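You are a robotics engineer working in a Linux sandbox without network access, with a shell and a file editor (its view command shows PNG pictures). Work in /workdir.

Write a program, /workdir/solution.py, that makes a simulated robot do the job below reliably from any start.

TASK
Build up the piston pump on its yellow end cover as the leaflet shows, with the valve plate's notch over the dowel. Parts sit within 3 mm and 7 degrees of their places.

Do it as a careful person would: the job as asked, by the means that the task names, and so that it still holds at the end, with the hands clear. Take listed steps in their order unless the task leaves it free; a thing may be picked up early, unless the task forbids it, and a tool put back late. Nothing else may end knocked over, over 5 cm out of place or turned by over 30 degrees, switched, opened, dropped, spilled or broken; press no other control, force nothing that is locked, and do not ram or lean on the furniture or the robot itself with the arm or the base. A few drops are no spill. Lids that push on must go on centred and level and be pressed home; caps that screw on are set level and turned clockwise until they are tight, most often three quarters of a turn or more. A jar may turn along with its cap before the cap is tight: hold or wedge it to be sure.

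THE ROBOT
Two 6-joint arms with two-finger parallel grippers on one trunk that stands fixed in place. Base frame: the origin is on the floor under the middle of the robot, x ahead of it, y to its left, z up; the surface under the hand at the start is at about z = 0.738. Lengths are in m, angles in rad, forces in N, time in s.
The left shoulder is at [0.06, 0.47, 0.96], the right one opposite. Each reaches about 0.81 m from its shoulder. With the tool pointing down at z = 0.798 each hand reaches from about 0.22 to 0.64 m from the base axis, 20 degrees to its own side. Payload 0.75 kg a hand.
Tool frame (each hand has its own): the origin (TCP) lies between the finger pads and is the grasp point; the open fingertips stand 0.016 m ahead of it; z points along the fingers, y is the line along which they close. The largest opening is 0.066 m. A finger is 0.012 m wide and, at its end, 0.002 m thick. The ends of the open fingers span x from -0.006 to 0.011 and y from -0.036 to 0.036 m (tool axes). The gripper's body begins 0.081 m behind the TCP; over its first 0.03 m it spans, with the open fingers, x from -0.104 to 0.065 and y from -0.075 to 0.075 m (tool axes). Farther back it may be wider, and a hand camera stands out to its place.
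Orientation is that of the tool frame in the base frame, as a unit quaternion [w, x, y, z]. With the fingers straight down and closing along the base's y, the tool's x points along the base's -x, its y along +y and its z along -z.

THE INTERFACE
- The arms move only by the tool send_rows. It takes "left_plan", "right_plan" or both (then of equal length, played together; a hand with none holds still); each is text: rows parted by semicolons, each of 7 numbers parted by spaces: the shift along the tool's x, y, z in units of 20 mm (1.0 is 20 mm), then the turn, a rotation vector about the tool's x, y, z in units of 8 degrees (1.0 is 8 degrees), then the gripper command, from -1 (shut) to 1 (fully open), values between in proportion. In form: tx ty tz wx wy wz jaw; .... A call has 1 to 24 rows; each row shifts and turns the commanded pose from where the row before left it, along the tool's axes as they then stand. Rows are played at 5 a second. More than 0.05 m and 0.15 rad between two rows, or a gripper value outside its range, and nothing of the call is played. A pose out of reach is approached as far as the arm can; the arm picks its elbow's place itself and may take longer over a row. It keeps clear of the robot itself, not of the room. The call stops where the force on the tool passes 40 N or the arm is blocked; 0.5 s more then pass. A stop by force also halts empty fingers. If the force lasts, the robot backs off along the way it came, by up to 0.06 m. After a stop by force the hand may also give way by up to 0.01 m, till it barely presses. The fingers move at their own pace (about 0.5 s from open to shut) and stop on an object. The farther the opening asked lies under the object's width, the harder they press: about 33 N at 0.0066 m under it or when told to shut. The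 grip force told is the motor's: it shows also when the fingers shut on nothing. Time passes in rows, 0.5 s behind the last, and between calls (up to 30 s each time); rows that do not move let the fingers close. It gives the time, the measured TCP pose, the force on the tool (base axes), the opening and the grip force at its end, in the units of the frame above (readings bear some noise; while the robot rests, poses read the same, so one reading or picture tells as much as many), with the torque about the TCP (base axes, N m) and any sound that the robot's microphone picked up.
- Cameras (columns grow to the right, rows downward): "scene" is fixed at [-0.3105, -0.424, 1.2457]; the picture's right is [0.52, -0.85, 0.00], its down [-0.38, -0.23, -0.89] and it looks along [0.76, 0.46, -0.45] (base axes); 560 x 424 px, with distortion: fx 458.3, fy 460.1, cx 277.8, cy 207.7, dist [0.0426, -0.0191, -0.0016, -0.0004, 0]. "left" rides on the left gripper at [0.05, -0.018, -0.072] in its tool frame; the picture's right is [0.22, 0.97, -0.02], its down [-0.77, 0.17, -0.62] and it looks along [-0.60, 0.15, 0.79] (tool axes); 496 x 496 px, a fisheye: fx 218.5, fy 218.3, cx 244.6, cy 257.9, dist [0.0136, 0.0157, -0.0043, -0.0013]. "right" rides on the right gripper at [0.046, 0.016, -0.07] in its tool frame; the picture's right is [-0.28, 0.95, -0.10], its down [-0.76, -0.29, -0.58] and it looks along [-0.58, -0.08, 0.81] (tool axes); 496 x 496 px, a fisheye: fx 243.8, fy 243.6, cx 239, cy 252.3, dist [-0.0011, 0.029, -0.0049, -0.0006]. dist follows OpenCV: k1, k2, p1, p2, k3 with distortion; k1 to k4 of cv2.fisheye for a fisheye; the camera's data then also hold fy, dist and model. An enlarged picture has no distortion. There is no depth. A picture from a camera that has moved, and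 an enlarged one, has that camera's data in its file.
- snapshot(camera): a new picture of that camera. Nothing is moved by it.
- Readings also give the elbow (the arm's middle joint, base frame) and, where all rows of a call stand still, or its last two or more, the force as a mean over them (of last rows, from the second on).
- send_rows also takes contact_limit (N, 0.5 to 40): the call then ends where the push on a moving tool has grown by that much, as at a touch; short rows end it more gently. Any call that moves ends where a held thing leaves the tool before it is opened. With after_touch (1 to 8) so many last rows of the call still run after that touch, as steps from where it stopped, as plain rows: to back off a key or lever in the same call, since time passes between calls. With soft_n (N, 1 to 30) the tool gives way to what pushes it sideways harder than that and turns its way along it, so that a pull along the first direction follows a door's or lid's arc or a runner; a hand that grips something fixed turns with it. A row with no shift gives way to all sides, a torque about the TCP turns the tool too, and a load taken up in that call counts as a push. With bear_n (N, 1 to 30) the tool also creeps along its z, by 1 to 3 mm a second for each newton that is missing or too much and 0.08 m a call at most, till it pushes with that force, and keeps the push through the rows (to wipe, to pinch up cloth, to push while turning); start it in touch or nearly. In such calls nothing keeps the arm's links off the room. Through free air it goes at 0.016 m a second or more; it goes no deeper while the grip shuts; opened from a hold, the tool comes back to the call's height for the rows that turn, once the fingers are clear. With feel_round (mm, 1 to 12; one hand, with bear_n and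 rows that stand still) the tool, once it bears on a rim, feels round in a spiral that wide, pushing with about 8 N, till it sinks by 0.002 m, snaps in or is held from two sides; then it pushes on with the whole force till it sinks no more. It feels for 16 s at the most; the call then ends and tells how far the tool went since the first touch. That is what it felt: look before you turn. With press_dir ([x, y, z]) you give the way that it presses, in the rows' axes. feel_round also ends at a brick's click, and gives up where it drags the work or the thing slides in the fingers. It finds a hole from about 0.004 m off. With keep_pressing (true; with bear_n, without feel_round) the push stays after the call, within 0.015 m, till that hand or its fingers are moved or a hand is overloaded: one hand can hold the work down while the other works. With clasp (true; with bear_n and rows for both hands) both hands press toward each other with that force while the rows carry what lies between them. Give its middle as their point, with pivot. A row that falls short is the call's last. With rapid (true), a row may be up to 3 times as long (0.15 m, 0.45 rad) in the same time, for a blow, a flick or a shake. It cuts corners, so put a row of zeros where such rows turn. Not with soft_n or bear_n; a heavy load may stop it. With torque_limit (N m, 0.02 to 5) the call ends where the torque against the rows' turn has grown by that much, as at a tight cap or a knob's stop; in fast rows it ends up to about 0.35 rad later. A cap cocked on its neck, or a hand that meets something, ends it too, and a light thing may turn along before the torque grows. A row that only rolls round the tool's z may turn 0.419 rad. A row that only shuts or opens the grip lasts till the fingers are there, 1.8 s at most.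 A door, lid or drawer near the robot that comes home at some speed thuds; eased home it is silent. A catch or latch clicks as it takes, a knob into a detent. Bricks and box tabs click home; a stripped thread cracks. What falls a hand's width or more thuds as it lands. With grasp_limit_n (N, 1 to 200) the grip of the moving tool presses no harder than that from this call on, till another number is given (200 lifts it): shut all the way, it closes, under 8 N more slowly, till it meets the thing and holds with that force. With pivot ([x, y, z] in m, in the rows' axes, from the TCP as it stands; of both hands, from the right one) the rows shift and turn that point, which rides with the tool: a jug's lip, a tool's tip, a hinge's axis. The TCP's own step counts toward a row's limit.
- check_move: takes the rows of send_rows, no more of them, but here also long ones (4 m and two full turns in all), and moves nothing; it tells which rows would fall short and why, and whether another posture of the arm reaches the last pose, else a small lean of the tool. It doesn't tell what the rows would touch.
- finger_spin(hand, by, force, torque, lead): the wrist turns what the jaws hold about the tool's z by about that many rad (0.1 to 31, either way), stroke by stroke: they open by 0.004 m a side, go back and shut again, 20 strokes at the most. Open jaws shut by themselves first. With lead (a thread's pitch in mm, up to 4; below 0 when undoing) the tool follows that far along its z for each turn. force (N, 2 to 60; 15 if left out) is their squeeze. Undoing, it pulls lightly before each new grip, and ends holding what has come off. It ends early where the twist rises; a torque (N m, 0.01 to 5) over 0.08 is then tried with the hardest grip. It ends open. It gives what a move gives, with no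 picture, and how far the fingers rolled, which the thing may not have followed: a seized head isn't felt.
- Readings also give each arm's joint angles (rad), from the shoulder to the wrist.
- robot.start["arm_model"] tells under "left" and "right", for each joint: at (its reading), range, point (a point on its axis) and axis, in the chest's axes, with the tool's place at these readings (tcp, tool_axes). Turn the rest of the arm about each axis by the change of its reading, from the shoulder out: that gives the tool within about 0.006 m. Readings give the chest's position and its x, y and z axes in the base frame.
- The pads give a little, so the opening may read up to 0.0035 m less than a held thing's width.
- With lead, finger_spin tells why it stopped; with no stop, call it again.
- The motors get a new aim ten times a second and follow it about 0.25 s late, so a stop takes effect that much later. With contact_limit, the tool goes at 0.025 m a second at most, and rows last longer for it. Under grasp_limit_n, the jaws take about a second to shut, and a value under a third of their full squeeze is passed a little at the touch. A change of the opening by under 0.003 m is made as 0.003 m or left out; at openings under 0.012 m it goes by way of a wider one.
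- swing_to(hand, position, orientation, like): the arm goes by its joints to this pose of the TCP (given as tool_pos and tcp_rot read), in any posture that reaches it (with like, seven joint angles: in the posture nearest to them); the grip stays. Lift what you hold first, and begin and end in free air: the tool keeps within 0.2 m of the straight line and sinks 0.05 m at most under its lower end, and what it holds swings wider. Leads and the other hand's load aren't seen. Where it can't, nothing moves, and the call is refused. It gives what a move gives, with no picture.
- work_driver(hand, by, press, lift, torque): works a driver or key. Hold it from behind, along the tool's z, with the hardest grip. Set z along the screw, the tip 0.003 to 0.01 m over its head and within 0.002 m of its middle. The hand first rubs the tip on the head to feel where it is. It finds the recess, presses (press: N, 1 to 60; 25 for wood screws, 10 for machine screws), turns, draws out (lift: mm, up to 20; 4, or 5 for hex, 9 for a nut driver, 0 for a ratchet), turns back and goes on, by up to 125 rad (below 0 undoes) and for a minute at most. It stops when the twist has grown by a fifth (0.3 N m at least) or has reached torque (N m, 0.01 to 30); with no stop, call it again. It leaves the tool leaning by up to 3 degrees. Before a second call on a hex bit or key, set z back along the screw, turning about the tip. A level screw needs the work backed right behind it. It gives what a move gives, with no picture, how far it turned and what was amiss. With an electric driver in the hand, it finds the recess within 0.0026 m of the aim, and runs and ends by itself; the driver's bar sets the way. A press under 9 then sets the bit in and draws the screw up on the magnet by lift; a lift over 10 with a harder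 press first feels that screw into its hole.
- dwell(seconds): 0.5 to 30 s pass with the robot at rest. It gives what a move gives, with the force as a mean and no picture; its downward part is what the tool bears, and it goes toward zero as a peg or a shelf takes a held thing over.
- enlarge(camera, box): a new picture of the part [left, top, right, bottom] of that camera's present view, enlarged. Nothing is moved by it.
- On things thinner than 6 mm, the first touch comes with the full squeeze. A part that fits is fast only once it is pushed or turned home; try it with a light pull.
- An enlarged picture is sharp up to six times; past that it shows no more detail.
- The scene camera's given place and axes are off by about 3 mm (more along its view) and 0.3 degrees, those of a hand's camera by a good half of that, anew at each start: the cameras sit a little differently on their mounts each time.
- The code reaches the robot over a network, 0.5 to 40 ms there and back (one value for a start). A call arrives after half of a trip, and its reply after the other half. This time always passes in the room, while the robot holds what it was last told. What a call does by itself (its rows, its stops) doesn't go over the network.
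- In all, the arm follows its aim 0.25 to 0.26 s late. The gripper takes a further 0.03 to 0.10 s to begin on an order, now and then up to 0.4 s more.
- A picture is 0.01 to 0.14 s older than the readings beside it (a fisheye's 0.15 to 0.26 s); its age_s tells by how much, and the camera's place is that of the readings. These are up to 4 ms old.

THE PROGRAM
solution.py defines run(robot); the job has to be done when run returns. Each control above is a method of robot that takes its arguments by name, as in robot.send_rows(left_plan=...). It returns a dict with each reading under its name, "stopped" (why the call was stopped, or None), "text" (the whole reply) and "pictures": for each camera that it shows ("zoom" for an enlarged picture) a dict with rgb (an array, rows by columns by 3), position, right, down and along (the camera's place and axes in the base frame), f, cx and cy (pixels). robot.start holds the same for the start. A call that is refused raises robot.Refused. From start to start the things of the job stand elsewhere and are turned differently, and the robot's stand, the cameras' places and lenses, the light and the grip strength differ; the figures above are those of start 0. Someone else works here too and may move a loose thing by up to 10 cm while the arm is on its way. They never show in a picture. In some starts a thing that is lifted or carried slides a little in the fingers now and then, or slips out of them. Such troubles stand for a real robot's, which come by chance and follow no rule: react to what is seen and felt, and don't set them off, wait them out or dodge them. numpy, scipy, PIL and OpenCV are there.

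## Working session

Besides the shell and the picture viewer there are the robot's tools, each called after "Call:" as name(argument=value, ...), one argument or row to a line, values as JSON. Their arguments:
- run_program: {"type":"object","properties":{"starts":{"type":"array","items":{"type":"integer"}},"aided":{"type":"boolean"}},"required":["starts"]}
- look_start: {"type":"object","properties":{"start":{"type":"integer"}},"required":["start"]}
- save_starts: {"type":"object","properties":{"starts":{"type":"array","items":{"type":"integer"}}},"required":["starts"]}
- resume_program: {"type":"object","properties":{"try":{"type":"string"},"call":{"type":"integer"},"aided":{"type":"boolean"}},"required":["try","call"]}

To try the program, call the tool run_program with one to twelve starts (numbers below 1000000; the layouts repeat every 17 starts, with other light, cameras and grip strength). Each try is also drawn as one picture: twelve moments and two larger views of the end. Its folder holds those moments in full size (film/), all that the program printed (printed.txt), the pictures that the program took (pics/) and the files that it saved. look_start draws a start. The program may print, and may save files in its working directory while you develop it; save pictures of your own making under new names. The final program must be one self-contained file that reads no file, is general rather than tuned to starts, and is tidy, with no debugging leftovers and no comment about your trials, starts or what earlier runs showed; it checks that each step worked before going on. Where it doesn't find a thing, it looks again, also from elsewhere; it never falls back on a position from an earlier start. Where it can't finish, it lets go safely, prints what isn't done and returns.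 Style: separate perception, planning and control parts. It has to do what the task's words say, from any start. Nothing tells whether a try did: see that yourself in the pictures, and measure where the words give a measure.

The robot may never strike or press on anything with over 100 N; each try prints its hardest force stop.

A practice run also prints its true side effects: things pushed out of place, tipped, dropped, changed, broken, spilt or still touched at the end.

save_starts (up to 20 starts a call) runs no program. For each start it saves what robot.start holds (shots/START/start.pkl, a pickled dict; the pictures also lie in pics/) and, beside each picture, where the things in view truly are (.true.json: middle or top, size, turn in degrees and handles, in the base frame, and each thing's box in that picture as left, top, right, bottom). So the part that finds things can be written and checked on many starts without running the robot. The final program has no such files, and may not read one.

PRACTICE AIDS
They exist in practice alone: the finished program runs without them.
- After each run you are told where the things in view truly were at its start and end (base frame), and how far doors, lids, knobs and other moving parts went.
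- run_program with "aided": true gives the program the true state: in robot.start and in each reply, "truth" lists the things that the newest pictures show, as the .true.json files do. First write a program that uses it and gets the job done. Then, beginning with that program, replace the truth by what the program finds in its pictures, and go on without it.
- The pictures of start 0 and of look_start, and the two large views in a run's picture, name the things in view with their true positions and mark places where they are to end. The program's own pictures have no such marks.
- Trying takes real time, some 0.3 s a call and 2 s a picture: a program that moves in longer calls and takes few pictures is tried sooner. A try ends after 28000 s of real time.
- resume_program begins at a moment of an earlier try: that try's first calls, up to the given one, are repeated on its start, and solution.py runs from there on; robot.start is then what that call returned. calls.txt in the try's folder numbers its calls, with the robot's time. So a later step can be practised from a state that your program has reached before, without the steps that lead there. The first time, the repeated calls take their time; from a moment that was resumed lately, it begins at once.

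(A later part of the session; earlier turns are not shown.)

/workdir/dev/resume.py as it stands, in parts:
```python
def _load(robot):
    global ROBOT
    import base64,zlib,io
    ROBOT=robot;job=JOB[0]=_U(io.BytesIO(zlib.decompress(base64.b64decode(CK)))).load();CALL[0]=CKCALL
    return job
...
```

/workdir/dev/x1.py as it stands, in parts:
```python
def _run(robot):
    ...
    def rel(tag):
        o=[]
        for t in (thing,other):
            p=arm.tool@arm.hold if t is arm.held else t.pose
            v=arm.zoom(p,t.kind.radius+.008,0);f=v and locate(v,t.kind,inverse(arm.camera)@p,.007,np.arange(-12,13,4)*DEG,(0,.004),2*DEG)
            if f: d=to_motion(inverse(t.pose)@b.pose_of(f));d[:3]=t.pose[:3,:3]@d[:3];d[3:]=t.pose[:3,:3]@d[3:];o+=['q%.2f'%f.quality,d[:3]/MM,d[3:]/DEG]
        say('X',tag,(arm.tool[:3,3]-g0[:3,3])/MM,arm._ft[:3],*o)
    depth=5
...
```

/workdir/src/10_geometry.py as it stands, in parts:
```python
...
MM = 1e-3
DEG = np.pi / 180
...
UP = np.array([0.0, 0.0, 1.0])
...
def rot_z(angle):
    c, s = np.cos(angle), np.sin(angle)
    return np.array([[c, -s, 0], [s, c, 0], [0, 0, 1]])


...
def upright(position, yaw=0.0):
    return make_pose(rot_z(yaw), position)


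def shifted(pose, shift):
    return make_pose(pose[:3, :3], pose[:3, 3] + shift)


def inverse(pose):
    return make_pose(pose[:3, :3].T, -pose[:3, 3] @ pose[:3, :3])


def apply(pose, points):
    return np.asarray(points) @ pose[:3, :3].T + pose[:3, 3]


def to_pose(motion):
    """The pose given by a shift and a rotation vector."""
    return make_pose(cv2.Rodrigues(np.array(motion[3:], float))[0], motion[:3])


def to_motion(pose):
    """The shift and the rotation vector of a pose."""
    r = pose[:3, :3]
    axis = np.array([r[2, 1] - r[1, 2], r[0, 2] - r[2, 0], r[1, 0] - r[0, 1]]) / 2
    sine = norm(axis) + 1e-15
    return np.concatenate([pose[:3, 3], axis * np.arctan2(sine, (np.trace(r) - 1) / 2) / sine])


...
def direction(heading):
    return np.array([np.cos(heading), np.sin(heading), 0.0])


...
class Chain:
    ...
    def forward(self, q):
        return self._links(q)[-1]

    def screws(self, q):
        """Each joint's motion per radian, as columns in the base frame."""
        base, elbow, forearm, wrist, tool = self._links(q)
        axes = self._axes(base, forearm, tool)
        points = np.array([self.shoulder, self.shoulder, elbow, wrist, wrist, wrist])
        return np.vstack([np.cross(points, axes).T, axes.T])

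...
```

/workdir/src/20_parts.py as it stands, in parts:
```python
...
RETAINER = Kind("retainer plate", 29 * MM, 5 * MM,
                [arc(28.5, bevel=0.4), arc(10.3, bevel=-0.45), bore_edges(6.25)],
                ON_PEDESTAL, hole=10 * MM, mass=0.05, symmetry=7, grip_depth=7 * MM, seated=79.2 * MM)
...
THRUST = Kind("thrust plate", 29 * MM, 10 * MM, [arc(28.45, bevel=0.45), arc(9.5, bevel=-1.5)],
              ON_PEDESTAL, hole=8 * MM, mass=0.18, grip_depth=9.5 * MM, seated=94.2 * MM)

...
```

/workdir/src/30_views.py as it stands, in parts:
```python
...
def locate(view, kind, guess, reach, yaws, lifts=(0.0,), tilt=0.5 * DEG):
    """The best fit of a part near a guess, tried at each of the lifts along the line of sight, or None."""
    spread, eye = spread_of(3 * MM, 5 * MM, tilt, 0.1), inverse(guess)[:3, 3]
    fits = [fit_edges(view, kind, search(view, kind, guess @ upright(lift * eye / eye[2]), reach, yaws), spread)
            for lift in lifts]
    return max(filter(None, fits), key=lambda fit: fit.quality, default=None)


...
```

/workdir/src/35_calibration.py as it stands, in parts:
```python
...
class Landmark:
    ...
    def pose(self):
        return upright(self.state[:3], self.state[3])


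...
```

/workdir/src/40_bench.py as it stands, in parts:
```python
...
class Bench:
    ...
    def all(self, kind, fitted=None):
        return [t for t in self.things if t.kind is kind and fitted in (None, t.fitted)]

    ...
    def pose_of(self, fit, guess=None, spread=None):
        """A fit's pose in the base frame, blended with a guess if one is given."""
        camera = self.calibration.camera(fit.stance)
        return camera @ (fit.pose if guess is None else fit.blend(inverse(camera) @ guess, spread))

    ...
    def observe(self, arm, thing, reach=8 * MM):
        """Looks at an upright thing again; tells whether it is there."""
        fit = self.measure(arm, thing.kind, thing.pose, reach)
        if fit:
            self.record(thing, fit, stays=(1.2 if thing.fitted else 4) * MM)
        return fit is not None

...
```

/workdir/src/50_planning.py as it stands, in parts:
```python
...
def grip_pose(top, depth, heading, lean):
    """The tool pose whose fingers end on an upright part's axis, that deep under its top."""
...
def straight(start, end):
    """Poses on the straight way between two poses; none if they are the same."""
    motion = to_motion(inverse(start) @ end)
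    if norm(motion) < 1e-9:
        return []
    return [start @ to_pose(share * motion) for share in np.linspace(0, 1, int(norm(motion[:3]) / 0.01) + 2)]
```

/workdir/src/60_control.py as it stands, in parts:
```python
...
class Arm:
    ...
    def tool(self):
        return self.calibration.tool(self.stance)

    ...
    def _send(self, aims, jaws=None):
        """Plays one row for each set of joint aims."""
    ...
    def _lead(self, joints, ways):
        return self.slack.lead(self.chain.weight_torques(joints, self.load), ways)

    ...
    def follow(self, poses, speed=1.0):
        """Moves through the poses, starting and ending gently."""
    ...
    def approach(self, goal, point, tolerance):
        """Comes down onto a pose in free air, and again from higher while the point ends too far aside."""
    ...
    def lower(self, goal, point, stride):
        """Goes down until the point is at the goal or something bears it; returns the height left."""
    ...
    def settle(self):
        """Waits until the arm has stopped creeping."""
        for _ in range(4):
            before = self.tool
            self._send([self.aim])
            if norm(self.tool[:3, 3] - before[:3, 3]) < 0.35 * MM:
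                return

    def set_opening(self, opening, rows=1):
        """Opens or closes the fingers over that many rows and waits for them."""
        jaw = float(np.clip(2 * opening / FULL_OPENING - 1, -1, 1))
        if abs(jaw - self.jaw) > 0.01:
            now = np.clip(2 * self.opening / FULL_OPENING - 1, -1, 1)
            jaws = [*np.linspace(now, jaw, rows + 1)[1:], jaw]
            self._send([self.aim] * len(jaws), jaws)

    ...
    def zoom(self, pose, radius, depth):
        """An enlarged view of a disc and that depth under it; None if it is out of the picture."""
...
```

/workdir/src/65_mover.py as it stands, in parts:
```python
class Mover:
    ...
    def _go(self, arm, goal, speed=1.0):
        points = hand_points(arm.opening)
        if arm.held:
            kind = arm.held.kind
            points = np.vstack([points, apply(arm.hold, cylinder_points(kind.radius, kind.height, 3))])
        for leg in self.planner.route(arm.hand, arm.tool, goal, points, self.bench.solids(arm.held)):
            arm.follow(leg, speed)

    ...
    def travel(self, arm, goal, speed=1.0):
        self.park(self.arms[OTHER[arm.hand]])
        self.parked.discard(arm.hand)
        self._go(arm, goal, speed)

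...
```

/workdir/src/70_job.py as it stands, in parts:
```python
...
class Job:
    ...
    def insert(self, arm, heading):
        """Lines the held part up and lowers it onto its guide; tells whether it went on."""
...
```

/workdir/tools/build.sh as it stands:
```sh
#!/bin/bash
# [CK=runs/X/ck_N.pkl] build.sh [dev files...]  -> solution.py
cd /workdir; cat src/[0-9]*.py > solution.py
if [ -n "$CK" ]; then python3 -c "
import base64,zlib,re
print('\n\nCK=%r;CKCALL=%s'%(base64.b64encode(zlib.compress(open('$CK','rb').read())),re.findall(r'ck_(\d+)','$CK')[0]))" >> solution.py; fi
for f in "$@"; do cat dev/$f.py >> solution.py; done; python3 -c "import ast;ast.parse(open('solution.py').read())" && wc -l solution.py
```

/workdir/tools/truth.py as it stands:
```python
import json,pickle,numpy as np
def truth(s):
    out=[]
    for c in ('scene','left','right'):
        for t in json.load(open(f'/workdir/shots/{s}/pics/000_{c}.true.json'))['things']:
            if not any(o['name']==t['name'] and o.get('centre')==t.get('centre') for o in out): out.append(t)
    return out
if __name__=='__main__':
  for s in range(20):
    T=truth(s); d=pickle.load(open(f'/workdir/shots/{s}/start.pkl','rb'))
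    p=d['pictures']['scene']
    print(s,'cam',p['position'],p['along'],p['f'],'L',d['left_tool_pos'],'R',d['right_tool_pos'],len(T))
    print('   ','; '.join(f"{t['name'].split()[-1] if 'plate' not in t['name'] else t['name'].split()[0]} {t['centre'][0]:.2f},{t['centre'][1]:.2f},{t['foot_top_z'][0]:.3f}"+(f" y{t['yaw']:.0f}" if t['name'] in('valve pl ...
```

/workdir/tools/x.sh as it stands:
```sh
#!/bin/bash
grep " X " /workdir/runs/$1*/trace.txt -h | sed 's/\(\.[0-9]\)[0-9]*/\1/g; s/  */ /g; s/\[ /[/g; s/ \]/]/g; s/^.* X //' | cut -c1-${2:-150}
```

```bash
cd /workdir && python3 - <<'E'
s=open('dev/x1base.py').read()
s=s.replace("depth=5","depth=11").replace("arm._ft[:3],*o","rot_z(-head)@to_motion(arm.tool@inverse(g0))[3:]/DEG,arm._ft[2],10*rot_z(-head)@arm._ft[3:],arm.opening/MM,*o").replace("d[3:]=t.pose[:3,:3]@d[3:]","d[3:]=rot_z(-head)@t.pose[:3,:3]@d[3:]")
open('dev/x1base.py','w').write(s)
open('dev/x1.py','w').write(s+"MOVES=[(.3*abs(a),a,0,0) for a in (2,4,6,8,0,-4,-8,0)]+[(.3*abs(a),0,a,0) for a in (3,6,9,12,0,-6,-12,0)]+[(8,0,0,0)]\n")
E
CK=runs/018_start2/ck_444.pkl tools/build.sh hooks resume x1
```

```text
1908 solution.py
```

Call:
resume_program(
  try="018_start2",
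  call=444,
)

```text
start 2: the program ran to its end; ended at 566 s after 93 calls; force stops 0; side effects: us pump retainer is still touched; picture: runs/022_start2/film.png
truly, at the start (base frame, m): valve plate middle [0.36, 0.288, 0.764], turned 90.0 degrees; cylinder barrel middle [0.432, 0.316, 0.773], turned -5.0 degrees; barrel spring middle [0.604, 0.11, 0.748], turned 55.0 degrees; ball guide middle [0.366, -0.057, 0.75], turned 84.0 degrees; retainer plate middle [0.379, 0.113, 0.763], turned -82.0 degrees; drive shaft middle [0.505, -0.367, 0.811], turned -65.0 degrees; thrust plate middle [0.369, 0.201, 0.765], turned -172.0 degrees; pump piston middle [0.543, -0.187, 0.77], turned 102.0 degrees; pump piston middle [0.355, -0.375, 0.77], turned -61.0 degrees; pump piston middle [0.376, -0.282, 0.77], turned 104.0 degrees; pump piston middle [0.412, -0.46, 0.77], turned -44.0 degrees; pump piston middle [0.588, -0.105, 0.77], turned 4.0 degrees; pump piston middle [0.486, -0.183, 0.77], turned -44.0 degrees; pump piston middle [0.563, -0.237, 0.77], turned 58.0 degrees; pump end cover middle [0.491, -0.069, 0.761], turned -140.0 degrees; parts board middle [0.417, 0.206, 0.753], turned -84.0 degrees
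truly, at the end (base frame, m): valve plate middle [0.491, -0.068, 0.778], turned -141.0 degrees; cylinder barrel middle [0.491, -0.067, 0.804], turned -45.0 degrees; barrel spring middle [0.491, -0.068, 0.832], turned 28.0 degrees; ball guide middle [0.491, -0.067, 0.846], turned 74.0 degrees; retainer plate middle [0.378, 0.11, 0.763], turned -85.0 degrees; drive shaft middle [0.491, -0.067, 0.817], turned -34.0 degrees; thrust plate middle [0.37, 0.197, 0.765], turned -172.0 degrees; pump piston middle [0.543, -0.187, 0.77], turned 102.0 degrees; pump piston middle [0.355, -0.375, 0.77], turned -61.0 degrees; pump piston middle [0.376, -0.282, 0.77], turned 104.0 degrees; pump piston middle [0.412, -0.46, 0.77], turned -44.0 degrees; pump piston middle [0.588, -0.105, 0.77], turned 4.0 degrees; pump piston middle [0.486, -0.183, 0.77], turned -44.0 degrees; pump piston middle [0.563, -0.237, 0.77], turned 58.0 degrees; parts board middle [0.417, 0.202, 0.753], turned -85.0 degrees; pump end cover middle [0.491, -0.069, 0.761], turned -140.0 degrees
```

```bash
cd /workdir && tools/x.sh 022 135
```

```text
open [0. 0. 0.] [0. 0. 0.] 2.2 [0.5 1. -0.2] 65.9 q1.0 [0.3 0.3 0.1] [-0.6 -0.5 -0.1] q0.8 [0.2 0.2 0.0] [0.1 -0.1 -3.9]
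shut [0.0 0.1 -0.7] [-0.0 -0.3 0.0] 3.6 [-1.1 -1.3 -1.3] 56.5 q0.9 [-0.6 0.0 0.1] [-0.5 -0.5 -0.3] q0.8 [-0.5 0.1 0.0] [0.1 -0.1 -3.9]
(0.6, 2, 0, 0) [1.0 -0.7 1.0] [1.4 0.0 0.6] 1.2 [-4.3 0.7 0.8] 56.5 q0.9 [0.0 -0.5 1.5] [0.6 0.7 0.3] q0.9 [-0.5 -0.1 1.3] [0.2 0.7 -11
(1.2, 4, 0, 0) [1.2 0.4 0.4] [3.0 0.1 0.4] 1.6 [-5.9 -1.0 0.5] 56.5 q0.9 [0.3 0.2 1.6] [1.5 1.0 0.1] q0.8 [0.2 0.2 1.5] [0.7 0.1 -3.9]
(1.7, 6, 0, 0) [2.3 0.7 2.3] [5.1 -0.0 0.5] 2.2 [-6.5 -0.4 0.3] 56.5 q0.9 [1.0 0.9 2.9] [2.6 0.4 -0.0] q0.9 [1.1 0.9 2.7] [1.2 0.4 -11.
(2.4, 8, 0, 0) [2.7 0.5 4.0] [6.9 -0.2 0.6] 2.5 [-7.7 -0.1 0.1] 56.5 q0.9 [1.3 0.8 3.9] [3.4 0.6 -0.0] q0.9 [1.4 0.8 3.7] [1.6 0.5 -3.9
(0.0, 0, 0, 0) [-0.0 0.1 -1.0] [0.3 -0.0 -0.3] -4.2 [3.6 1.1 -1.2] 56.5 q0.9 [-0.8 -0.2 0.3] [-0.1 0.3 -0.9] q0.5 [1.0 -1.6 0.8] [-0.1 
(1.2, -4, 0, 0) [-0.8 0.1 0.0] [-3.2 0.0 -0.4] -3.1 [4.0 1.0 -1.] 56.5 q1.0 [-1.4 -0.4 1.8] [-3.0 -0.7 -0.9] q0.8 [0.0 -0.3 1.4] [-1.6 
(2.4, -8, 0, 0) [-0.6 1.6 3.1] [-7.4 -0.2 -0.2] -1.6 [5.6 0.7 0.] 56.5 q1.0 [-1.0 1.2 5.0] [-6.9 -2.8 -0.7] q0.8 [-0.6 1.2 4.5] [-5.4 -
(0.0, 0, 0, 0) [2.7 -1.0 -1.2] [-0.4 0.4 0.2] 0.0 [-1.2 -0.7 0.6] 56.5 q0.9 [1.9 -1.5 0.5] [-0.5 -0.5 -0.5] q0.8 [2.3 -1.4 -0.0] [0.1 -
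(0.8, 0, 3, 0) [1.5 -2.0 -1.] [-0.2 3.2 0.1] 0.0 [-0.0 -0.9 0.4] 56.5 q0.9 [0.7 -2.6 0.4] [-0.4 0.4 -0.5] q0.5 [1.9 -4.0 0.7] [0.1 -0.1
(1.7, 0, 6, 0) [2.3 -1.3 -0.5] [-0.0 6.4 0.3] 0.1 [-0.4 -0.2 0.3] 56.5 q0.9 [1.2 -1.9 0.2] [-0.1 1.2 -0.2] q0.9 [1.9 -2.0 -0.2] [0.2 0.
(2.6, 0, 9, 0) [1.6 -0.4 -0.1] [0.1 9.5 0.2] -0.8 [0.3 -0.3 0.9] 56.5 q1.0 [0.7 -1.4 0.4] [-0. 1.3 -0.4] q0.5 [2.1 -2.8 0.7] [0.2 -0.0 
(3.5, 0, 12, 0) [2.3 0.0 1.3] [-0.2 12.4 0.2] -0.9 [0.4 -0.8 0.4] 56.5 q0.9 [1.0 -1.2 1.3] [-0.2 1.6 -0.3] q0.8 [1.8 -1.2 0.2] [0.0 0.2
(0.0, 0, 0, 0) [1.7 -0.7 -1.2] [-0.0 0.4 -0.1] -2.7 [0.4 1.0 0.6] 56.5 q0.9 [1.1 -0.9 0.6] [-0.3 0.1 -0.8] q0.8 [2.0 -0.8 -0.0] [0.1 -0
(1.7, 0, -6, 0) [1.5 -1.3 -2.2] [-0.1 -5.6 -0.1] -4.3 [0.2 1.7 0.8] 56.5 q1.0 [0.9 -1.1 0.4] [-0.3 0.2 -0.8] q0.8 [1.8 -1.1 -0.0] [0.1 
(3.5, 0, -12, 0) [1.3 -2.7 -2.9] [-0.4 -11.3 0.0] -5.1 [0.2 0.9 2.] 56.5 q1.0 [0.4 -2.3 0.4] [-0.1 0.0 -0.6] q0.8 [1.0 -2.2 0.2] [0.1 -
(0.0, 0, 0, 0) [1.7 -0.5 -1.2] [0.1 0.0 -0.0] 1.5 [0.7 -0.3 -0.7] 56.5 q0.9 [1.0 -1.0 0.4] [-0.0 0.2 -0.9] q0.8 [2.0 -0.9 -0.1] [0.1 -0
(8, 0, 0, 0) [0.4 -3.1 -1.1] [0.3 1.0 0.1] -6.4 [-0.0 0.1 -0.6] 56.5 q0.9 [-0.2 -3.5 0.5] [0.2 0.5 -0.8] q0.5 [0.9 -4.9 0.7] [0.2 -0.1 
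```

```bash
cd /workdir && python3 - <<'E'
import sys,json,glob;sys.path.insert(0,'tools')
from truth import truth
import numpy as np
for s in range(20):
    T={t['name']:t for t in truth(s)}
    b=T.get('parts board');o=[]
    for n in ('valve plate','retainer plate','thrust plate'):
        r=T.get(n)
        if r and b:
            a=np.radians(b['yaw']);d=np.subtract(r['centre'],b['centre'])*1e3
            o.append('%s %3d z%d yaw %3d t%s'%(n[0],round(d[0]*np.cos(a)+d[1]*np.sin(a)),round(d[2]),(r['yaw']-b['yaw'])%360,r['tilt']))
    print(s,b and b['yaw'],' | '.join(o))
E
```

```text
0 -104.0 v   1 z11 yaw 126 t0 | r  89 z10 yaw 180 t0 | t -87 z12 yaw 103 t0
1 -86.0 v   0 z12 yaw 329 t0 | r  88 z10 yaw 180 t0 | t -89 z13 yaw 157 t0
2 -84.0 v -88 z11 yaw 174 t0 | r  89 z10 yaw   2 t0 | t   0 z12 yaw 272 t0
3 -99.0 v  88 z11 yaw 232 t0 | r   1 z10 yaw 161 t0 | t -88 z12 yaw  55 t0
4 None 
5 -87.0 v  89 z11 yaw 277 t0 | r  -1 z10 yaw 204 t0 | t -88 z12 yaw 292 t0
6 -79.0 v  89 z12 yaw 316 t0 | r   1 z10 yaw  23 t0 | t -88 z13 yaw 125 t0
7 -83.0 v  88 z12 yaw 179 t0 | r   0 z10 yaw 176 t0 | t -87 z13 yaw 146 t0
8 -66.0 v  88 z12 yaw 231 t0 | r   1 z10 yaw 186 t0 | t -87 z13 yaw 208 t0
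9 None 
10 -73.0 v  88 z12 yaw 307 t0 | r   0 z10 yaw 161 t0 | t -88 z13 yaw 119 t0
11 -81.0 v  88 z11 yaw 271 t0 | r   0 z10 yaw  11 t0 | t -88 z12 yaw 218 t0
12 -82.0 v -89 z11 yaw 216 t0 | r  87 z10 yaw 180 t0 | t  -1 z12 yaw  14 t0
13 None 
14 -93.0 v  88 z11 yaw 198 t0 | r   1 z10 yaw 175 t0 | t -89 z12 yaw 139 t0
15 -78.0 v  88 z11 yaw  41 t0 | r   0 z10 yaw 172 t0 | t -88 z12 yaw 200 t0
16 -79.0 v   0 z12 yaw 248 t0 | r  88 z10 yaw   2 t0 | t -88 z13 yaw  78 t0
17 -104.0 v   0 z12 yaw 126 t0 | r  88 z10 yaw 180 t0 | t -88 z13 yaw 103 t0
18 None 
19 None 
```

```bash
cd /workdir && python3 - <<'E'
import sys,json,glob;sys.path.insert(0,'tools')
from truth import truth
for s in (1,18,2,19,4,9,13):
    print(s,[(t['name'][0],t['centre'][:2],t['yaw']) for t in truth(s) if 'plate' in t['name']])
E
```

```text
1 [('v', [0.353, 0.166], -117.0), ('r', [0.359, 0.078], 94.0), ('t', [0.346, 0.254], 71.0)]
18 [('v', [0.353, 0.166], -117.0), ('r', [0.359, 0.078], 94.0), ('t', [0.346, 0.254], 71.0)]
2 [('v', [0.36, 0.288], 90.0), ('r', [0.379, 0.113], -82.0), ('t', [0.369, 0.201], -172.0)]
19 [('v', [0.36, 0.288], 90.0), ('r', [0.379, 0.113], -82.0), ('t', [0.369, 0.201], -172.0)]
4 [('v', [0.404, 0.115], -147.0), ('r', [0.404, 0.203], -68.0), ('t', [0.402, 0.291], -44.0)]
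9 [('v', [0.439, 0.145], 166.0), ('r', [0.454, 0.232], 69.0), ('t', [0.469, 0.318], 117.0)]
13 [('v', [0.358, 0.211], -28.0), ('r', [0.367, 0.3], -122.0), ('t', [0.378, 0.386], 157.0)]
```

Call:
save_starts(
  starts=[34,35,36,37,39,40,41,42,51,52,53,54],
)

```text
shots/34: start.pkl, pics/000_scene.true.json, pics/000_right.true.json, pics/000_left.true.json
shots/35: start.pkl, pics/000_scene.true.json, pics/000_right.true.json, pics/000_left.true.json
shots/36: start.pkl, pics/000_scene.true.json, pics/000_right.true.json, pics/000_left.true.json
shots/37: start.pkl, pics/000_scene.true.json, pics/000_right.true.json, pics/000_left.true.json
shots/39: start.pkl, pics/000_scene.true.json, pics/000_right.true.json, pics/000_left.true.json
shots/40: start.pkl, pics/000_scene.true.json, pics/000_right.true.json, pics/000_left.true.json
shots/41: start.pkl, pics/000_scene.true.json, pics/000_right.true.json, pics/000_left.true.json
shots/42: start.pkl, pics/000_scene.true.json, pics/000_right.true.json, pics/000_left.true.json
shots/51: start.pkl, pics/000_scene.true.json, pics/000_right.true.json, pics/000_left.true.json
shots/52: start.pkl, pics/000_scene.true.json, pics/000_right.true.json, pics/000_left.true.json
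shots/53: start.pkl, pics/000_scene.true.json, pics/000_right.true.json, pics/000_left.true.json
shots/54: start.pkl, pics/000_scene.true.json, pics/000_right.true.json, pics/000_left.true.json
```

```bash
cd /workdir && python3 - <<'E'
import sys,json,glob;sys.path.insert(0,'tools')
from truth import truth
for s in (34,51,35,52,36,53,37,54,39,40,41,42):
    print(s,s%17,sorted([(t['centre'][1],t['name'][0],t['yaw']) for t in truth(s) if 'plate' in t['name']]))
E
```

```text
34 0 [(0.108, 'r', 76.0), (0.194, 'v', 22.0), (0.279, 't', -1.0)]
51 0 [(0.108, 'r', 76.0), (0.194, 'v', 22.0), (0.279, 't', -1.0)]
35 1 [(0.078, 'r', 94.0), (0.166, 'v', -117.0), (0.254, 't', 71.0)]
52 1 [(0.078, 'r', 94.0), (0.166, 'v', -117.0), (0.254, 't', 71.0)]
36 2 [(0.113, 'r', -82.0), (0.201, 't', -172.0), (0.288, 'v', 90.0)]
53 2 [(0.113, 'r', -82.0), (0.201, 't', -172.0), (0.288, 'v', 90.0)]
37 3 [(0.213, 'v', 133.0), (0.299, 'r', 62.0), (0.386, 't', -44.0)]
54 3 [(0.213, 'v', 133.0), (0.299, 'r', 62.0), (0.386, 't', -44.0)]
39 5 [(0.175, 'v', -170.0), (0.264, 'r', 117.0), (0.351, 't', -155.0)]
40 6 [(0.149, 'v', -123.0), (0.235, 'r', -56.0), (0.322, 't', 46.0)]
41 7 [(0.083, 'v', 96.0), (0.17, 'r', 93.0), (0.257, 't', 63.0)]
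42 8 [(0.069, 'v', 165.0), (0.149, 'r', 120.0), (0.229, 't', 142.0)]
```

```bash
cd /workdir && python3 - <<'E'
s=open('dev/x1base.py').read().replace("depth=11","depth=9.5")
open('dev/x1base.py','w').write(s)
open('dev/x1.py','w').write(s+"MOVES=[(-8,0,0,0),(-15,0,0,0),(-15,0,0,4),(-15,0,0,10),(-15,0,0,0)]+[(-15,a,0,0) for a in (4,7,10,13,16,19)]+[(0,10,0,0),(8,0,0,0)]\n")
E
CK=runs/018_start2/ck_444.pkl tools/build.sh hooks resume x1
```

```text
1908 solution.py
```

Call:
resume_program(
  try="018_start2",
  call=444,
)

```text
start 2: the program ran to its end; ended at 549 s after 60 calls; force stops 0; side effects: us pump retainer is still touched; picture: runs/024_start2/film.png
truly, at the start (base frame, m): valve plate middle [0.36, 0.288, 0.764], turned 90.0 degrees; cylinder barrel middle [0.432, 0.316, 0.773], turned -5.0 degrees; barrel spring middle [0.604, 0.11, 0.748], turned 55.0 degrees; ball guide middle [0.366, -0.057, 0.75], turned 84.0 degrees; retainer plate middle [0.379, 0.113, 0.763], turned -82.0 degrees; drive shaft middle [0.505, -0.367, 0.811], turned -65.0 degrees; thrust plate middle [0.369, 0.201, 0.765], turned -172.0 degrees; pump piston middle [0.543, -0.187, 0.77], turned 102.0 degrees; pump piston middle [0.355, -0.375, 0.77], turned -61.0 degrees; pump piston middle [0.376, -0.282, 0.77], turned 104.0 degrees; pump piston middle [0.412, -0.46, 0.77], turned -44.0 degrees; pump piston middle [0.588, -0.105, 0.77], turned 4.0 degrees; pump piston middle [0.486, -0.183, 0.77], turned -44.0 degrees; pump piston middle [0.563, -0.237, 0.77], turned 58.0 degrees; pump end cover middle [0.491, -0.069, 0.761], turned -140.0 degrees; parts board middle [0.417, 0.206, 0.753], turned -84.0 degrees
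truly, at the end (base frame, m): valve plate middle [0.491, -0.068, 0.778], turned -141.0 degrees; cylinder barrel middle [0.491, -0.067, 0.804], turned -45.0 degrees; barrel spring middle [0.491, -0.068, 0.832], turned 28.0 degrees; ball guide middle [0.491, -0.067, 0.846], turned 74.0 degrees; retainer plate middle [0.382, 0.121, 0.763], turned -86.0 degrees; drive shaft middle [0.491, -0.067, 0.817], turned -34.0 degrees; thrust plate middle [0.376, 0.208, 0.765], turned -174.0 degrees; pump piston middle [0.543, -0.187, 0.77], turned 102.0 degrees; pump piston middle [0.355, -0.375, 0.77], turned -61.0 degrees; pump piston middle [0.412, -0.46, 0.77], turned -44.0 degrees; pump piston middle [0.588, -0.105, 0.77], turned 4.0 degrees; pump piston middle [0.486, -0.183, 0.77], turned -44.0 degrees; pump piston middle [0.563, -0.237, 0.77], turned 58.0 degrees; parts board middle [0.424, 0.212, 0.753], turned -86.0 degrees; pump end cover middle [0.491, -0.069, 0.761], turned -140.0 degrees; leaflet middle [0.777, -0.023, 0.875], turned -92.0 degrees
~~~~~~^^^^^^
  File "solution.py", line 1830, in f
    r=old(*a,**k)
  File "solution.py", line 1371, in _send
    raise Stopped(reply["stopped"] or "the arm cannot go there")
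<run_path>.Stopped: stopped in row 3 (right hand): the held thing left the tool; the commanded pose is now the measured one
```

```bash
cd /workdir && tools/x.sh 023 150
```

```text
grep: /workdir/runs/023*/trace.txt: No such file or directory
```

```bash
cd /workdir && ls runs | tail -3; tools/x.sh 024 150
```

```text
021_start2
022_start2
024_start2
open [0. 0. 0.] [0. 0. 0.] 2.6 [0.0 -0.1 -0.5] 65.9 q1.0 [0.0 -0.2 0.1] [-0.5 -0.6 -0.2] q0.8 [-0.0 -0.1 0.1] [0.1 -0.1 -3.9]
shut [0.0 -0.0 -0.1] [0.0 0.2 0.0] 2.9 [-1.5 0.4 0.] 56.5 q0.9 [0.5 -0.0 -0.1] [-0.3 0.2 0.1] q0.9 [0.3 -0.0 -0.0] [0.1 -0.1 -3.9]
(-8, 0, 0, 0) [1.9 3.3 -0.3] [-0.0 -0.6 -0.0] 7.4 [0.3 1.0 0.1] 56.5 q0.9 [2.3 3.1 0.2] [-0.4 -0.5 -0.1] q0.8 [2.1 3.2 0.0] [0.1 -0.1 -4.0]
(-15, 0, 0, 0) [3.2 5.9 -0.5] [-0.1 -1.4 -0.0] 10.9 [0.7 0.8 0.6] 56.5 q0.9 [3.9 5.6 -0.1] [-0.6 -0.7 -0.2] q0.8 [3.7 5.8 -0.1] [0.1 -0.1 -11.9]
(-15, 0, 0, 4) [4.3 6.5 -0.9] [0.3 -1.5 2.7] 9.1 [0.9 -0.8 -4.8] 57.0 q0.9 [4.4 5.6 -0.0] [-0.5 -0.5 0.5] q0.8 [3.6 5.6 -0.1] [0.1 -0.1 -11.9]
(-15, 0, 0, 10) [2.0 7.3 -0.9] [0.3 -1.3 8.9] 7.5 [-0.3 -1.5 -4.7] 57.0 q0.9 [0.9 6.5 -0.1] [-0.4 -0.6 6.1] q0.5 [-7.8 4.6 0.1] [0.6 0.3 -12.]
(-15, 0, 0, 0) [6.1 3.3 -0.6] [-0.3 -1.4 -0.0] 3.5 [3.6 0.7 4.] 57.0 q0.9 [6.5 2.8 0.1] [-0.8 -0.6 -2.4] q0.3 [8.9 -2.7 4.7] [-2.0 1.1 -0.0]
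(-15, 4, 0, 0) [7.2 4.9 -0.3] [2.5 -1.6 0.6] 9.5 [-8.6 0.8 0.1] 57.0 q0.9 [7.4 4.4 -0.] [-0.1 -0.4 -2.2] q0.2 [9.8 -7.5 9.0] [-3.8 1.3 0.0]
(-15, 7, 0, 0) [8.0 5.4 1.1] [5.5 -1.7 0.6] 11.0 [-9.8 -0.3 -0.1] 57.0 q0.9 [7.7 5.0 -0.0] [0.5 -0.2 -2.2] q0.2 [10.4 -5.0 7.6] [-4.1 0.7 -8.0]
(-15, 10, 0, 0) [8.4 5.4 2.6] [8.4 -1.9 0.7] 10.6 [-9.1 -1.0 -0.1] 56.5 q0.9 [7.9 5.3 -0.1] [1.0 -0.0 -2.0] q0.2 [11.1 -3.4 6.8] [-3.9 1.4 0.0]
(-15, 13, 0, 0) [9.3 5.4 4.4] [11.8 -1.8 0.4] 11.7 [-8.0 -0.3 -1.] 56.1 q0.9 [7.7 5.3 -0.2] [1.5 -0.0 -2.1] q0.2 [10.7 -0.9 4.6] [-2.7 0.5 -8.]
```

```bash
cd /workdir && cat > dev/x1.py <<'E'
def _run(robot):
    job=_load(robot);b=job.bench
    thing=b.all(RETAINER)[0];other=b.all(THRUST)[0]
    arm=job.mover.arms['left'];head,lean=-25*DEG,39*DEG
    job.mover.travel(arm,grip_pose(thing.top+.06*UP,.007,head,lean));arm.set_opening(.066);arm.settle();b.observe(arm,thing,.01)
    def rel(tag):
        o=[]
        for t in (thing,other):
            p=t.pose
            v=arm.zoom(p,t.kind.radius+.01,0);f=v and locate(v,t.kind,inverse(arm.camera)@p,.01,np.arange(-12,13,4)*DEG,(0,.004),2*DEG)
            if f: d=to_motion(inverse(t.pose)@b.pose_of(f));d[:3]=rot_z(-head)@t.pose[:3,:3]@d[:3];d[3:]=rot_z(-head)@t.pose[:3,:3]@d[3:];o+=['q%.2f'%f.quality,d[:3]/MM,d[3:5]/DEG]
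        say('X',tag,rot_z(-head)@(apply(arm.tool,tip)-apply(g0,tip))/MM,rot_z(-head)@to_motion(arm.tool@inverse(g0))[3:]/DEG,arm._ft[2],10*rot_z(-head)@arm._ft[3:],arm.opening/MM,*o)
    tip=np.array([-.8,0,16])*MM
    job.mover.travel(arm,grip_pose(thing.top+.02*UP,7*MM,head,lean));arm.settle();b.observe(arm,other,.01);b.observe(arm,thing,.01)
    goal=grip_pose(thing.top+.012*direction(head),14*MM,head,lean);point=apply(inverse(goal),thing.top)
    arm.approach(shifted(goal,16*MM*UP),point,1.6*MM);say('X left',arm.lower(shifted(goal,-2*MM*UP),point,7*MM))
    g0=arm.tool;rel('open')
    hold=inverse(arm.tool)@thing.pose
    arm.set_opening(.055,rows=5);arm.set_opening(0);arm.held,arm.hold=thing,hold
    rel('shut');c=upright(thing.top-3*MM*UP,head)
    def at(h,ry):
        p=c@to_pose([0,0,0,0,ry*DEG,0])@inverse(c)@g0
        return shifted(p,(apply(g0,tip)[2]-apply(p,tip)[2]+h*MM)*UP)
    last=(0,0);arm.slack.learn=lambda *a:0
    for m in [(-2,a) for a in (5,10,15,20,25,30,35,39)]+[(8,39)]:
        arm.follow([at(*p) for p in np.linspace(last,m,8)],.5);arm.settle();rel(m);last=m
E
CK=runs/018_start2/ck_444.pkl tools/build.sh hooks resume x1
sed -i 's#/workdir/runs/$1\*/trace.txt#/workdir/runs/${1:-$(ls /workdir/runs | tail -1 | cut -c1-3)}*/trace.txt#' tools/x.sh
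```

```text
1909 solution.py
```

Call:
resume_program(
  try="018_start2",
  call=444,
)

```text
start 2: the program ran to its end; ended at 549 s after 62 calls; force stops 0; side effects: us pump retainer is still touched; picture: runs/025_start2/film.png
truly, at the start (base frame, m): valve plate middle [0.36, 0.288, 0.764], turned 90.0 degrees; cylinder barrel middle [0.432, 0.316, 0.773], turned -5.0 degrees; barrel spring middle [0.604, 0.11, 0.748], turned 55.0 degrees; ball guide middle [0.366, -0.057, 0.75], turned 84.0 degrees; retainer plate middle [0.379, 0.113, 0.763], turned -82.0 degrees; drive shaft middle [0.505, -0.367, 0.811], turned -65.0 degrees; thrust plate middle [0.369, 0.201, 0.765], turned -172.0 degrees; pump piston middle [0.543, -0.187, 0.77], turned 102.0 degrees; pump piston middle [0.355, -0.375, 0.77], turned -61.0 degrees; pump piston middle [0.376, -0.282, 0.77], turned 104.0 degrees; pump piston middle [0.412, -0.46, 0.77], turned -44.0 degrees; pump piston middle [0.588, -0.105, 0.77], turned 4.0 degrees; pump piston middle [0.486, -0.183, 0.77], turned -44.0 degrees; pump piston middle [0.563, -0.237, 0.77], turned 58.0 degrees; pump end cover middle [0.491, -0.069, 0.761], turned -140.0 degrees; parts board middle [0.417, 0.206, 0.753], turned -84.0 degrees
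truly, at the end (base frame, m): valve plate middle [0.491, -0.068, 0.778], turned -141.0 degrees; cylinder barrel middle [0.491, -0.067, 0.804], turned -45.0 degrees; barrel spring middle [0.491, -0.068, 0.832], turned 28.0 degrees; ball guide middle [0.491, -0.067, 0.846], turned 74.0 degrees; retainer plate middle [0.369, 0.122, 0.766], turned -84.0 degrees; drive shaft middle [0.491, -0.067, 0.817], turned -34.0 degrees; thrust plate middle [0.36, 0.209, 0.767], turned -171.0 degrees; pump piston middle [0.543, -0.187, 0.77], turned 102.0 degrees; pump piston middle [0.355, -0.375, 0.77], turned -61.0 degrees; pump piston middle [0.376, -0.282, 0.77], turned 104.0 degrees; pump piston middle [0.412, -0.46, 0.77], turned -44.0 degrees; pump piston middle [0.588, -0.105, 0.77], turned 4.0 degrees; pump piston middle [0.486, -0.183, 0.77], turned -44.0 degrees; pump piston middle [0.563, -0.237, 0.77], turned 58.0 degrees; parts board middle [0.407, 0.215, 0.755], turned -84.0 degrees; pump end cover middle [0.491, -0.069, 0.761], turned -140.0 degrees
```

```bash
cd /workdir && tools/x.sh
```

```text
left 0.0
open [0. 0. 0.] [0. 0. 0.] 12.0 [1.1 0.1 0.2] 65.9 q0.9 [0.7 -0.0 -0.0] [1.1 -0.1]
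shut [2.9 0.1 0.1] [-0.1 -0.1 0.0] 8.9 [1.2 -0.3 0.4] 54.0 q1.0 [2. -0.2 0.0] [0.9 0.7]
(-2, 5) [0.4 0.7 -0.3] [0.0 4.7 -0.1] 0.4 [1.3 -3.1 -1.4] 54.0 q1.0 [-0.0 0.2 0.0] [1.0 0.5]
(-2, 10) [-0.7 0.4 -0.3] [0.0 9.7 0.1] -1.2 [-1.8 -2.4 -1.5] 53.6 q0.9 [-0.7 -0.3 0.2] [1.2 0.1]
(-2, 15) [-1.8 0.1 -0.0] [0.1 14.7 0.1] 0.0 [-1.8 -2.9 -2.2] 53.3 q0.9 [-1.5 -0.1 -0.1] [0.2 0.9]
(-2, 20) [-2.9 0.5 -0.1] [0.0 19.5 0.0] 0.8 [-1.4 -2.8 -0.6] 53.3 q0.9 [-2.6 0.1 0.6] [-0.1 -0.9]
(-2, 25) [-3.6 0.4 -0.2] [0.1 24.2 0.2] 1.1 [-2.3 -2.6 0.1] 52.9 q0.9 [-2.7 -0.0 0.7] [0.3 -1.5]
(-2, 30) [-5.8 1.0 -0.5] [0.1 29.3 0.3] 0.9 [-2.9 -2.2 0.3] 52.5 q0.9 [-4.3 0.9 0.6] [-0.0 -1.7]
(-2, 35) [-7.9 1.8 -0.5] [0.1 34.6 0.6] 0.3 [-2.2 -1.9 0.3] 52.5 q0.9 [-5.9 1.3 0.4] [0.4 -1.7]
(-2, 39) [-9.4 2.2 -0.6] [0.2 38.7 0.8] -0.2 [-2.9 -1.7 -0.2] 52.2 q0.9 [-6.9 1.5 0.7] [0.4 -1.8]
(8, 39) [-13.3 3.6 1.9] [0.5 39.7 1.0] -8.3 [-4.1 -1.5 0.2] 52.2 q0.5 [-9.9 3.1 -0.8] [0.4 -1.8]
```

```bash
cd /workdir && python3 - <<'E'
s=open('dev/x1.py').read()
s=s[:s.index("    goal=grip_pose(thing.top+.012")].replace("-25*DEG,39*DEG","-75*DEG,30*DEG")
s+='''    goal=grip_pose(thing.top,9*MM,head,lean);point=apply(inverse(goal),thing.top)
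    arm.approach(shifted(goal,11*MM*UP),point,1.2*MM);arm.lower(goal,point,7*MM)
    g0=arm.tool;rel('open')
    hold=inverse(arm.tool)@thing.pose
    arm.set_opening(.055,rows=5);arm.set_opening(0);arm.held,arm.hold=thing,hold
    rel('shut')
    KP=np.array([80,80,80,12,12,12.])
    def aim(a,q,p,F,M=(0,0,0)):
        tau=a.chain.screws(q).T@np.r_[F,np.cross(p,F)+M]
        return q+tau/KP+a._lead(q,np.clip(tau/.3,-1,1))
    q=arm.joints;p=apply(arm.chain.forward(q),point)
    def wiggle(F):
        arm._send([aim(arm,q,p,F*UP)]*2);rel('pull %s'%F)
        for amp in (.2,.45):
            if arm.tool[2,3]-g0[2,3]>.012: return True
            arm._send([aim(arm,q,p,F*UP,amp*(-1)**(i//2)*direction(i*.27)) for i in range(22)]+[aim(arm,q,p,F*UP)]*2);rel('wig %s'%amp)
    wiggle(2.5);wiggle(4)
    arm._send([aim(arm,q,p,0*UP)]*2);rel('rest')
    R=job.mover.arms['right'];place=np.array([.338,.076,job.calibration.table+.009])
    g=grip_pose(place,0,75*DEG,41*DEG);R.set_opening(.004)
    job.mover._go(R,shifted(g,.06*UP-.08*direction(75*DEG)));R.follow(straight(R.tool,shifted(g,.01*UP)),.3);say('X left',R.lower(shifted(g,-2*MM*UP),tip,5*MM))
    qr=R.joints;pr=apply(R.chain.forward(qr),tip);rel('touch')
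    R._send([aim(R,qr,pr,-f*UP) for f in np.linspace(3,15,8)]);say('X press',R._ft,(apply(R.tool,tip)-place)/MM);rel('pressed')
    for F in (6,9,12,15,18):
        if wiggle(F): break
'''
open('dev/x1.py','w').write(s)
E
CK=runs/018_start2/ck_444.pkl tools/build.sh hooks resume x1
```

```text
1922 solution.py
```

Call:
resume_program(
  try="018_start2",
  call=444,
)

```text
start 2: the program ran to its end; ended at 570 s after 56 calls; force stops 0; side effects: us pump retainer is still touched; picture: runs/026_start2/film.png
truly, at the start (base frame, m): valve plate middle [0.36, 0.288, 0.764], turned 90.0 degrees; cylinder barrel middle [0.432, 0.316, 0.773], turned -5.0 degrees; barrel spring middle [0.604, 0.11, 0.748], turned 55.0 degrees; ball guide middle [0.366, -0.057, 0.75], turned 84.0 degrees; retainer plate middle [0.379, 0.113, 0.763], turned -82.0 degrees; drive shaft middle [0.505, -0.367, 0.811], turned -65.0 degrees; thrust plate middle [0.369, 0.201, 0.765], turned -172.0 degrees; pump piston middle [0.543, -0.187, 0.77], turned 102.0 degrees; pump piston middle [0.355, -0.375, 0.77], turned -61.0 degrees; pump piston middle [0.376, -0.282, 0.77], turned 104.0 degrees; pump piston middle [0.412, -0.46, 0.77], turned -44.0 degrees; pump piston middle [0.588, -0.105, 0.77], turned 4.0 degrees; pump piston middle [0.486, -0.183, 0.77], turned -44.0 degrees; pump piston middle [0.563, -0.237, 0.77], turned 58.0 degrees; pump end cover middle [0.491, -0.069, 0.761], turned -140.0 degrees; parts board middle [0.417, 0.206, 0.753], turned -84.0 degrees
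truly, at the end (base frame, m): valve plate middle [0.491, -0.068, 0.778], turned -141.0 degrees; cylinder barrel middle [0.491, -0.067, 0.804], turned -45.0 degrees; barrel spring middle [0.491, -0.068, 0.832], turned 28.0 degrees; ball guide middle [0.491, -0.067, 0.846], turned 74.0 degrees; retainer plate middle [0.391, 0.107, 0.778], turned -82.0 degrees; drive shaft middle [0.491, -0.067, 0.817], turned -34.0 degrees; thrust plate middle [0.378, 0.194, 0.774], turned -169.0 degrees; pump piston middle [0.543, -0.187, 0.77], turned 102.0 degrees; pump piston middle [0.355, -0.375, 0.77], turned -61.0 degrees; pump piston middle [0.376, -0.282, 0.77], turned 104.0 degrees; pump piston middle [0.412, -0.46, 0.77], turned -44.0 degrees; pump piston middle [0.588, -0.105, 0.77], turned 4.0 degrees; pump piston middle [0.486, -0.183, 0.77], turned -44.0 degrees; pump piston middle [0.563, -0.237, 0.77], turned 58.0 degrees; parts board middle [0.426, 0.2, 0.762], turned -82.0 degrees; pump end cover middle [0.491, -0.069, 0.761], turned -140.0 degrees
```

```bash
cd /workdir && tools/x.sh
```

```text
open [0. 0. 0.] [0. 0. 0.] 1.9 [-0.0 0.1 -0.1] 65.5 q1.0 [-0.1 -0.0 0.6] [1.5 -0.3] q0.9 [-0.3 -0.1 0.3] [0.2 0.1]
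shut [0.6 0.0 0.1] [0.1 -0.2 0.1] 3.9 [-0.3 -0.0 -0.7] 57.0 q0.9 [-0.2 1.4 0.5] [1.5 -0.3] q0.9 [-0.5 0.9 0.1] [0.1 0.1]
pull 2.5 [3.1 1.1 4.8] [0.1 -0.8 0.3] -7.0 [-2.7 0.0 -0.6] 57.0 q0.9 [2.3 2.7 5.] [0.6 -0.1] q0.9 [1.8 1.6 3.3] [0.3 -0.9]
wig 0.2 [6.3 6.5 8.5] [1. -1.5 0.5] -5.7 [-1.8 0.7 -1.3] 57.0 q0.9 [5.6 7.8 8.7] [1.6 -1.3] q0.9 [4.9 6.4 5.4] [0.7 -1.8]
wig 0.4 [5.7 6.2 8.8] [0.9 -1.3 0.3] -6.6 [-1.4 0.5 -1.6] 57.0 q0.9 [4.8 7.4 8.9] [1.2 -0.9] q0.9 [4.1 5.8 5.5] [0.5 -1.9]
pull 4 [7.3 5.3 10.9] [0.5 -1.8 0.6] -6.3 [-1.4 1.0 0.1] 57.0 q0.7 [6.4 6.8 9.2] [3.5 3.8] q0.9 [5.6 4.9 6.4] [0. -2.4]
wig 0.2 [7.8 7.2 13.6] [0.7 -2.0 0.7] -6.1 [-0.4 0.5 0.] 57.0 q0.6 [6.8 8.2 11.0] [-4.2 0.0] q0.9 [5.9 5.9 7.9] [0.0 -3.1]
rest [0.9 3.3 3.7] [0.9 -0.7 -0.4] -0.9 [2.5 0.3 -1.1] 57.0 q0.9 [0.3 4.8 3.5] [1.5 0.2] q0.8 [-1.1 3.7 1.3] [0.6 -0.1]
left -0.0
touch [0.9 3.3 3.7] [0.9 -0.7 -0.4] -0.9 [2.5 0.3 -1.1] 57.0 q0.9 [-0.1 4.5 2.8] [1.3 0.4] q0.9 [-0.6 3.7 1.6] [0.1 -0.3]
press [3. 3.6 36.8 0.3 -0.3 -0.3] [-2.6 0.7 -7.3]
pressed [0.9 3.3 3.7] [0.9 -0.7 -0.4] -0.9 [2.5 0.3 -1.1] 57.0 q0.9 [-0.2 4.6 2.8] [1.3 0.4] q0.9 [-0.7 3.7 1.4] [0.1 -0.3]
pull 6 [10.6 8.7 15.7] [0.7 -2.6 1.1] -6.1 [-2.7 0.7 -0.4] 57.0 q0.4 [8.7 8.9 7.0] [-8.4 7.8] q0.9 [8.5 6.8 9.2] [0.0 -3.6]
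```

```bash
cd /workdir && python3 - <<'E'
s=open('dev/x1.py').read()
s=s.replace("[80,80,80,12,12,12.]","[200,200,200,18,18,18.]").replace("    wiggle(2.5);wiggle(4)\n    arm._send([aim(arm,q,p,0*UP)]*2);rel('rest')\n","").replace("[.338,.076,","[.353,.076,").replace("-75*DEG,30*DEG","-85*DEG,36*DEG").replace("np.linspace(3,15,8)","np.linspace(3,25,8)").replace("(6,9,12,15,18)","(6,10,14,18,22,26)")
open('dev/x1.py','w').write(s)
E
CK=runs/018_start2/ck_444.pkl tools/build.sh hooks resume x1
```

```text
1920 solution.py
```

Call:
resume_program(
  try="018_start2",
  call=444,
)

```text
start 2: the program ran to its end; ended at 560 s after 43 calls; force stops 1, the hardest at 44 N; side effects: us pump board is still touched; us pump retainer is still touched; picture: runs/027_start2/film.png
truly, at the start (base frame, m): valve plate middle [0.36, 0.288, 0.764], turned 90.0 degrees; cylinder barrel middle [0.432, 0.316, 0.773], turned -5.0 degrees; barrel spring middle [0.604, 0.11, 0.748], turned 55.0 degrees; ball guide middle [0.366, -0.057, 0.75], turned 84.0 degrees; retainer plate middle [0.379, 0.113, 0.763], turned -82.0 degrees; drive shaft middle [0.505, -0.367, 0.811], turned -65.0 degrees; thrust plate middle [0.369, 0.201, 0.765], turned -172.0 degrees; pump piston middle [0.543, -0.187, 0.77], turned 102.0 degrees; pump piston middle [0.355, -0.375, 0.77], turned -61.0 degrees; pump piston middle [0.376, -0.282, 0.77], turned 104.0 degrees; pump piston middle [0.412, -0.46, 0.77], turned -44.0 degrees; pump piston middle [0.588, -0.105, 0.77], turned 4.0 degrees; pump piston middle [0.486, -0.183, 0.77], turned -44.0 degrees; pump piston middle [0.563, -0.237, 0.77], turned 58.0 degrees; pump end cover middle [0.491, -0.069, 0.761], turned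 -140.0 degrees; parts board middle [0.417, 0.206, 0.753], turned -84.0 degrees
truly, at the end (base frame, m): valve plate middle [0.491, -0.068, 0.778], turned -141.0 degrees; cylinder barrel middle [0.491, -0.067, 0.804], turned -45.0 degrees; barrel spring middle [0.491, -0.068, 0.832], turned 28.0 degrees; ball guide middle [0.491, -0.067, 0.846], turned 74.0 degrees; retainer plate middle [0.379, 0.113, 0.763], turned -83.0 degrees; drive shaft middle [0.491, -0.067, 0.817], turned -34.0 degrees; thrust plate middle [0.369, 0.201, 0.765], turned -171.0 degrees; pump piston middle [0.543, -0.187, 0.77], turned 102.0 degrees; pump piston middle [0.355, -0.375, 0.77], turned -61.0 degrees; pump piston middle [0.376, -0.282, 0.77], turned 104.0 degrees; pump piston middle [0.412, -0.46, 0.77], turned -44.0 degrees; pump piston middle [0.588, -0.105, 0.77], turned 4.0 degrees; pump piston middle [0.486, -0.183, 0.77], turned -44.0 degrees; pump piston middle [0.563, -0.237, 0.77], turned 58.0 degrees; parts board middle [0.416, 0.206, 0.753], turned -83.0 degrees; pump end cover middle [0.491, -0.069, 0.761], turned -140.0 degrees
ld(*a,**k)
  File "solution.py", line 1371, in _send
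    raise Stopped(reply["stopped"] or "the arm cannot go there")
<run_path>.Stopped: stopped in row 11 (right hand): the force on the tool passed its limit at 44 N (the readings are from after the stop); the commanded pose is now the measured one
```

```bash
cd /workdir && tools/x.sh
```

```text
open [0. 0. 0.] [0. 0. 0.] 1.5 [0.8 0.2 0.] 65.5 q1.0 [0.2 0.0 0.3] [1. 0.1] q0.9 [0.3 0.0 0.4] [-0.3 -0.1]
shut [0.9 -0.1 -0.0] [-0.1 -0.1 -0.2] 1.1 [0.6 0.4 -0.8] 56.5 q1.0 [0.1 0.6 0.3] [1.0 0.2] q0.9 [0.2 0.4 0.6] [-0.1 -0.2]
left 0.0
touch [0.9 -0.1 -0.0] [-0.1 -0.1 -0.2] 1.1 [0.6 0.4 -0.8] 56.5 q1.0 [0.0 0.8 0.3] [1.0 0.1] q0.9 [0.1 0.7 0.4] [-0.3 -0.1]
press [-0.3 0.6 30.7 0.3 -0.3 -0.2] [-0.0 2.6 1.7]
pressed [0.9 -0.1 -0.0] [-0.1 -0.1 -0.2] 1.1 [0.6 0.4 -0.8] 56.5 q1.0 [0.2 0.8 0.2] [1.0 0.2] q0.9 [0.2 0.6 0.3] [-0.4 -0.1]
pull 6 [0.6 -0.6 0.1] [-0.7 -0.2 -0.0] -18.9 [0.9 2.3 1.3] 57.0 q0.9 [0.1 0.3 0.2] [-0.3 0.9] q0.9 [0.0 -0.2 0.3] [-0.3 -0.4]
wig 0.2 [0.7 -0.8 1.0] [-0.7 -0.4 -0.6] -14.4 [0.7 2.0 0.] 56.5 q1.0 [0.3 0.0 0.3] [0.8 0.1] q0.9 [0.5 -0.9 0.3] [-0.2 -0.3]
```

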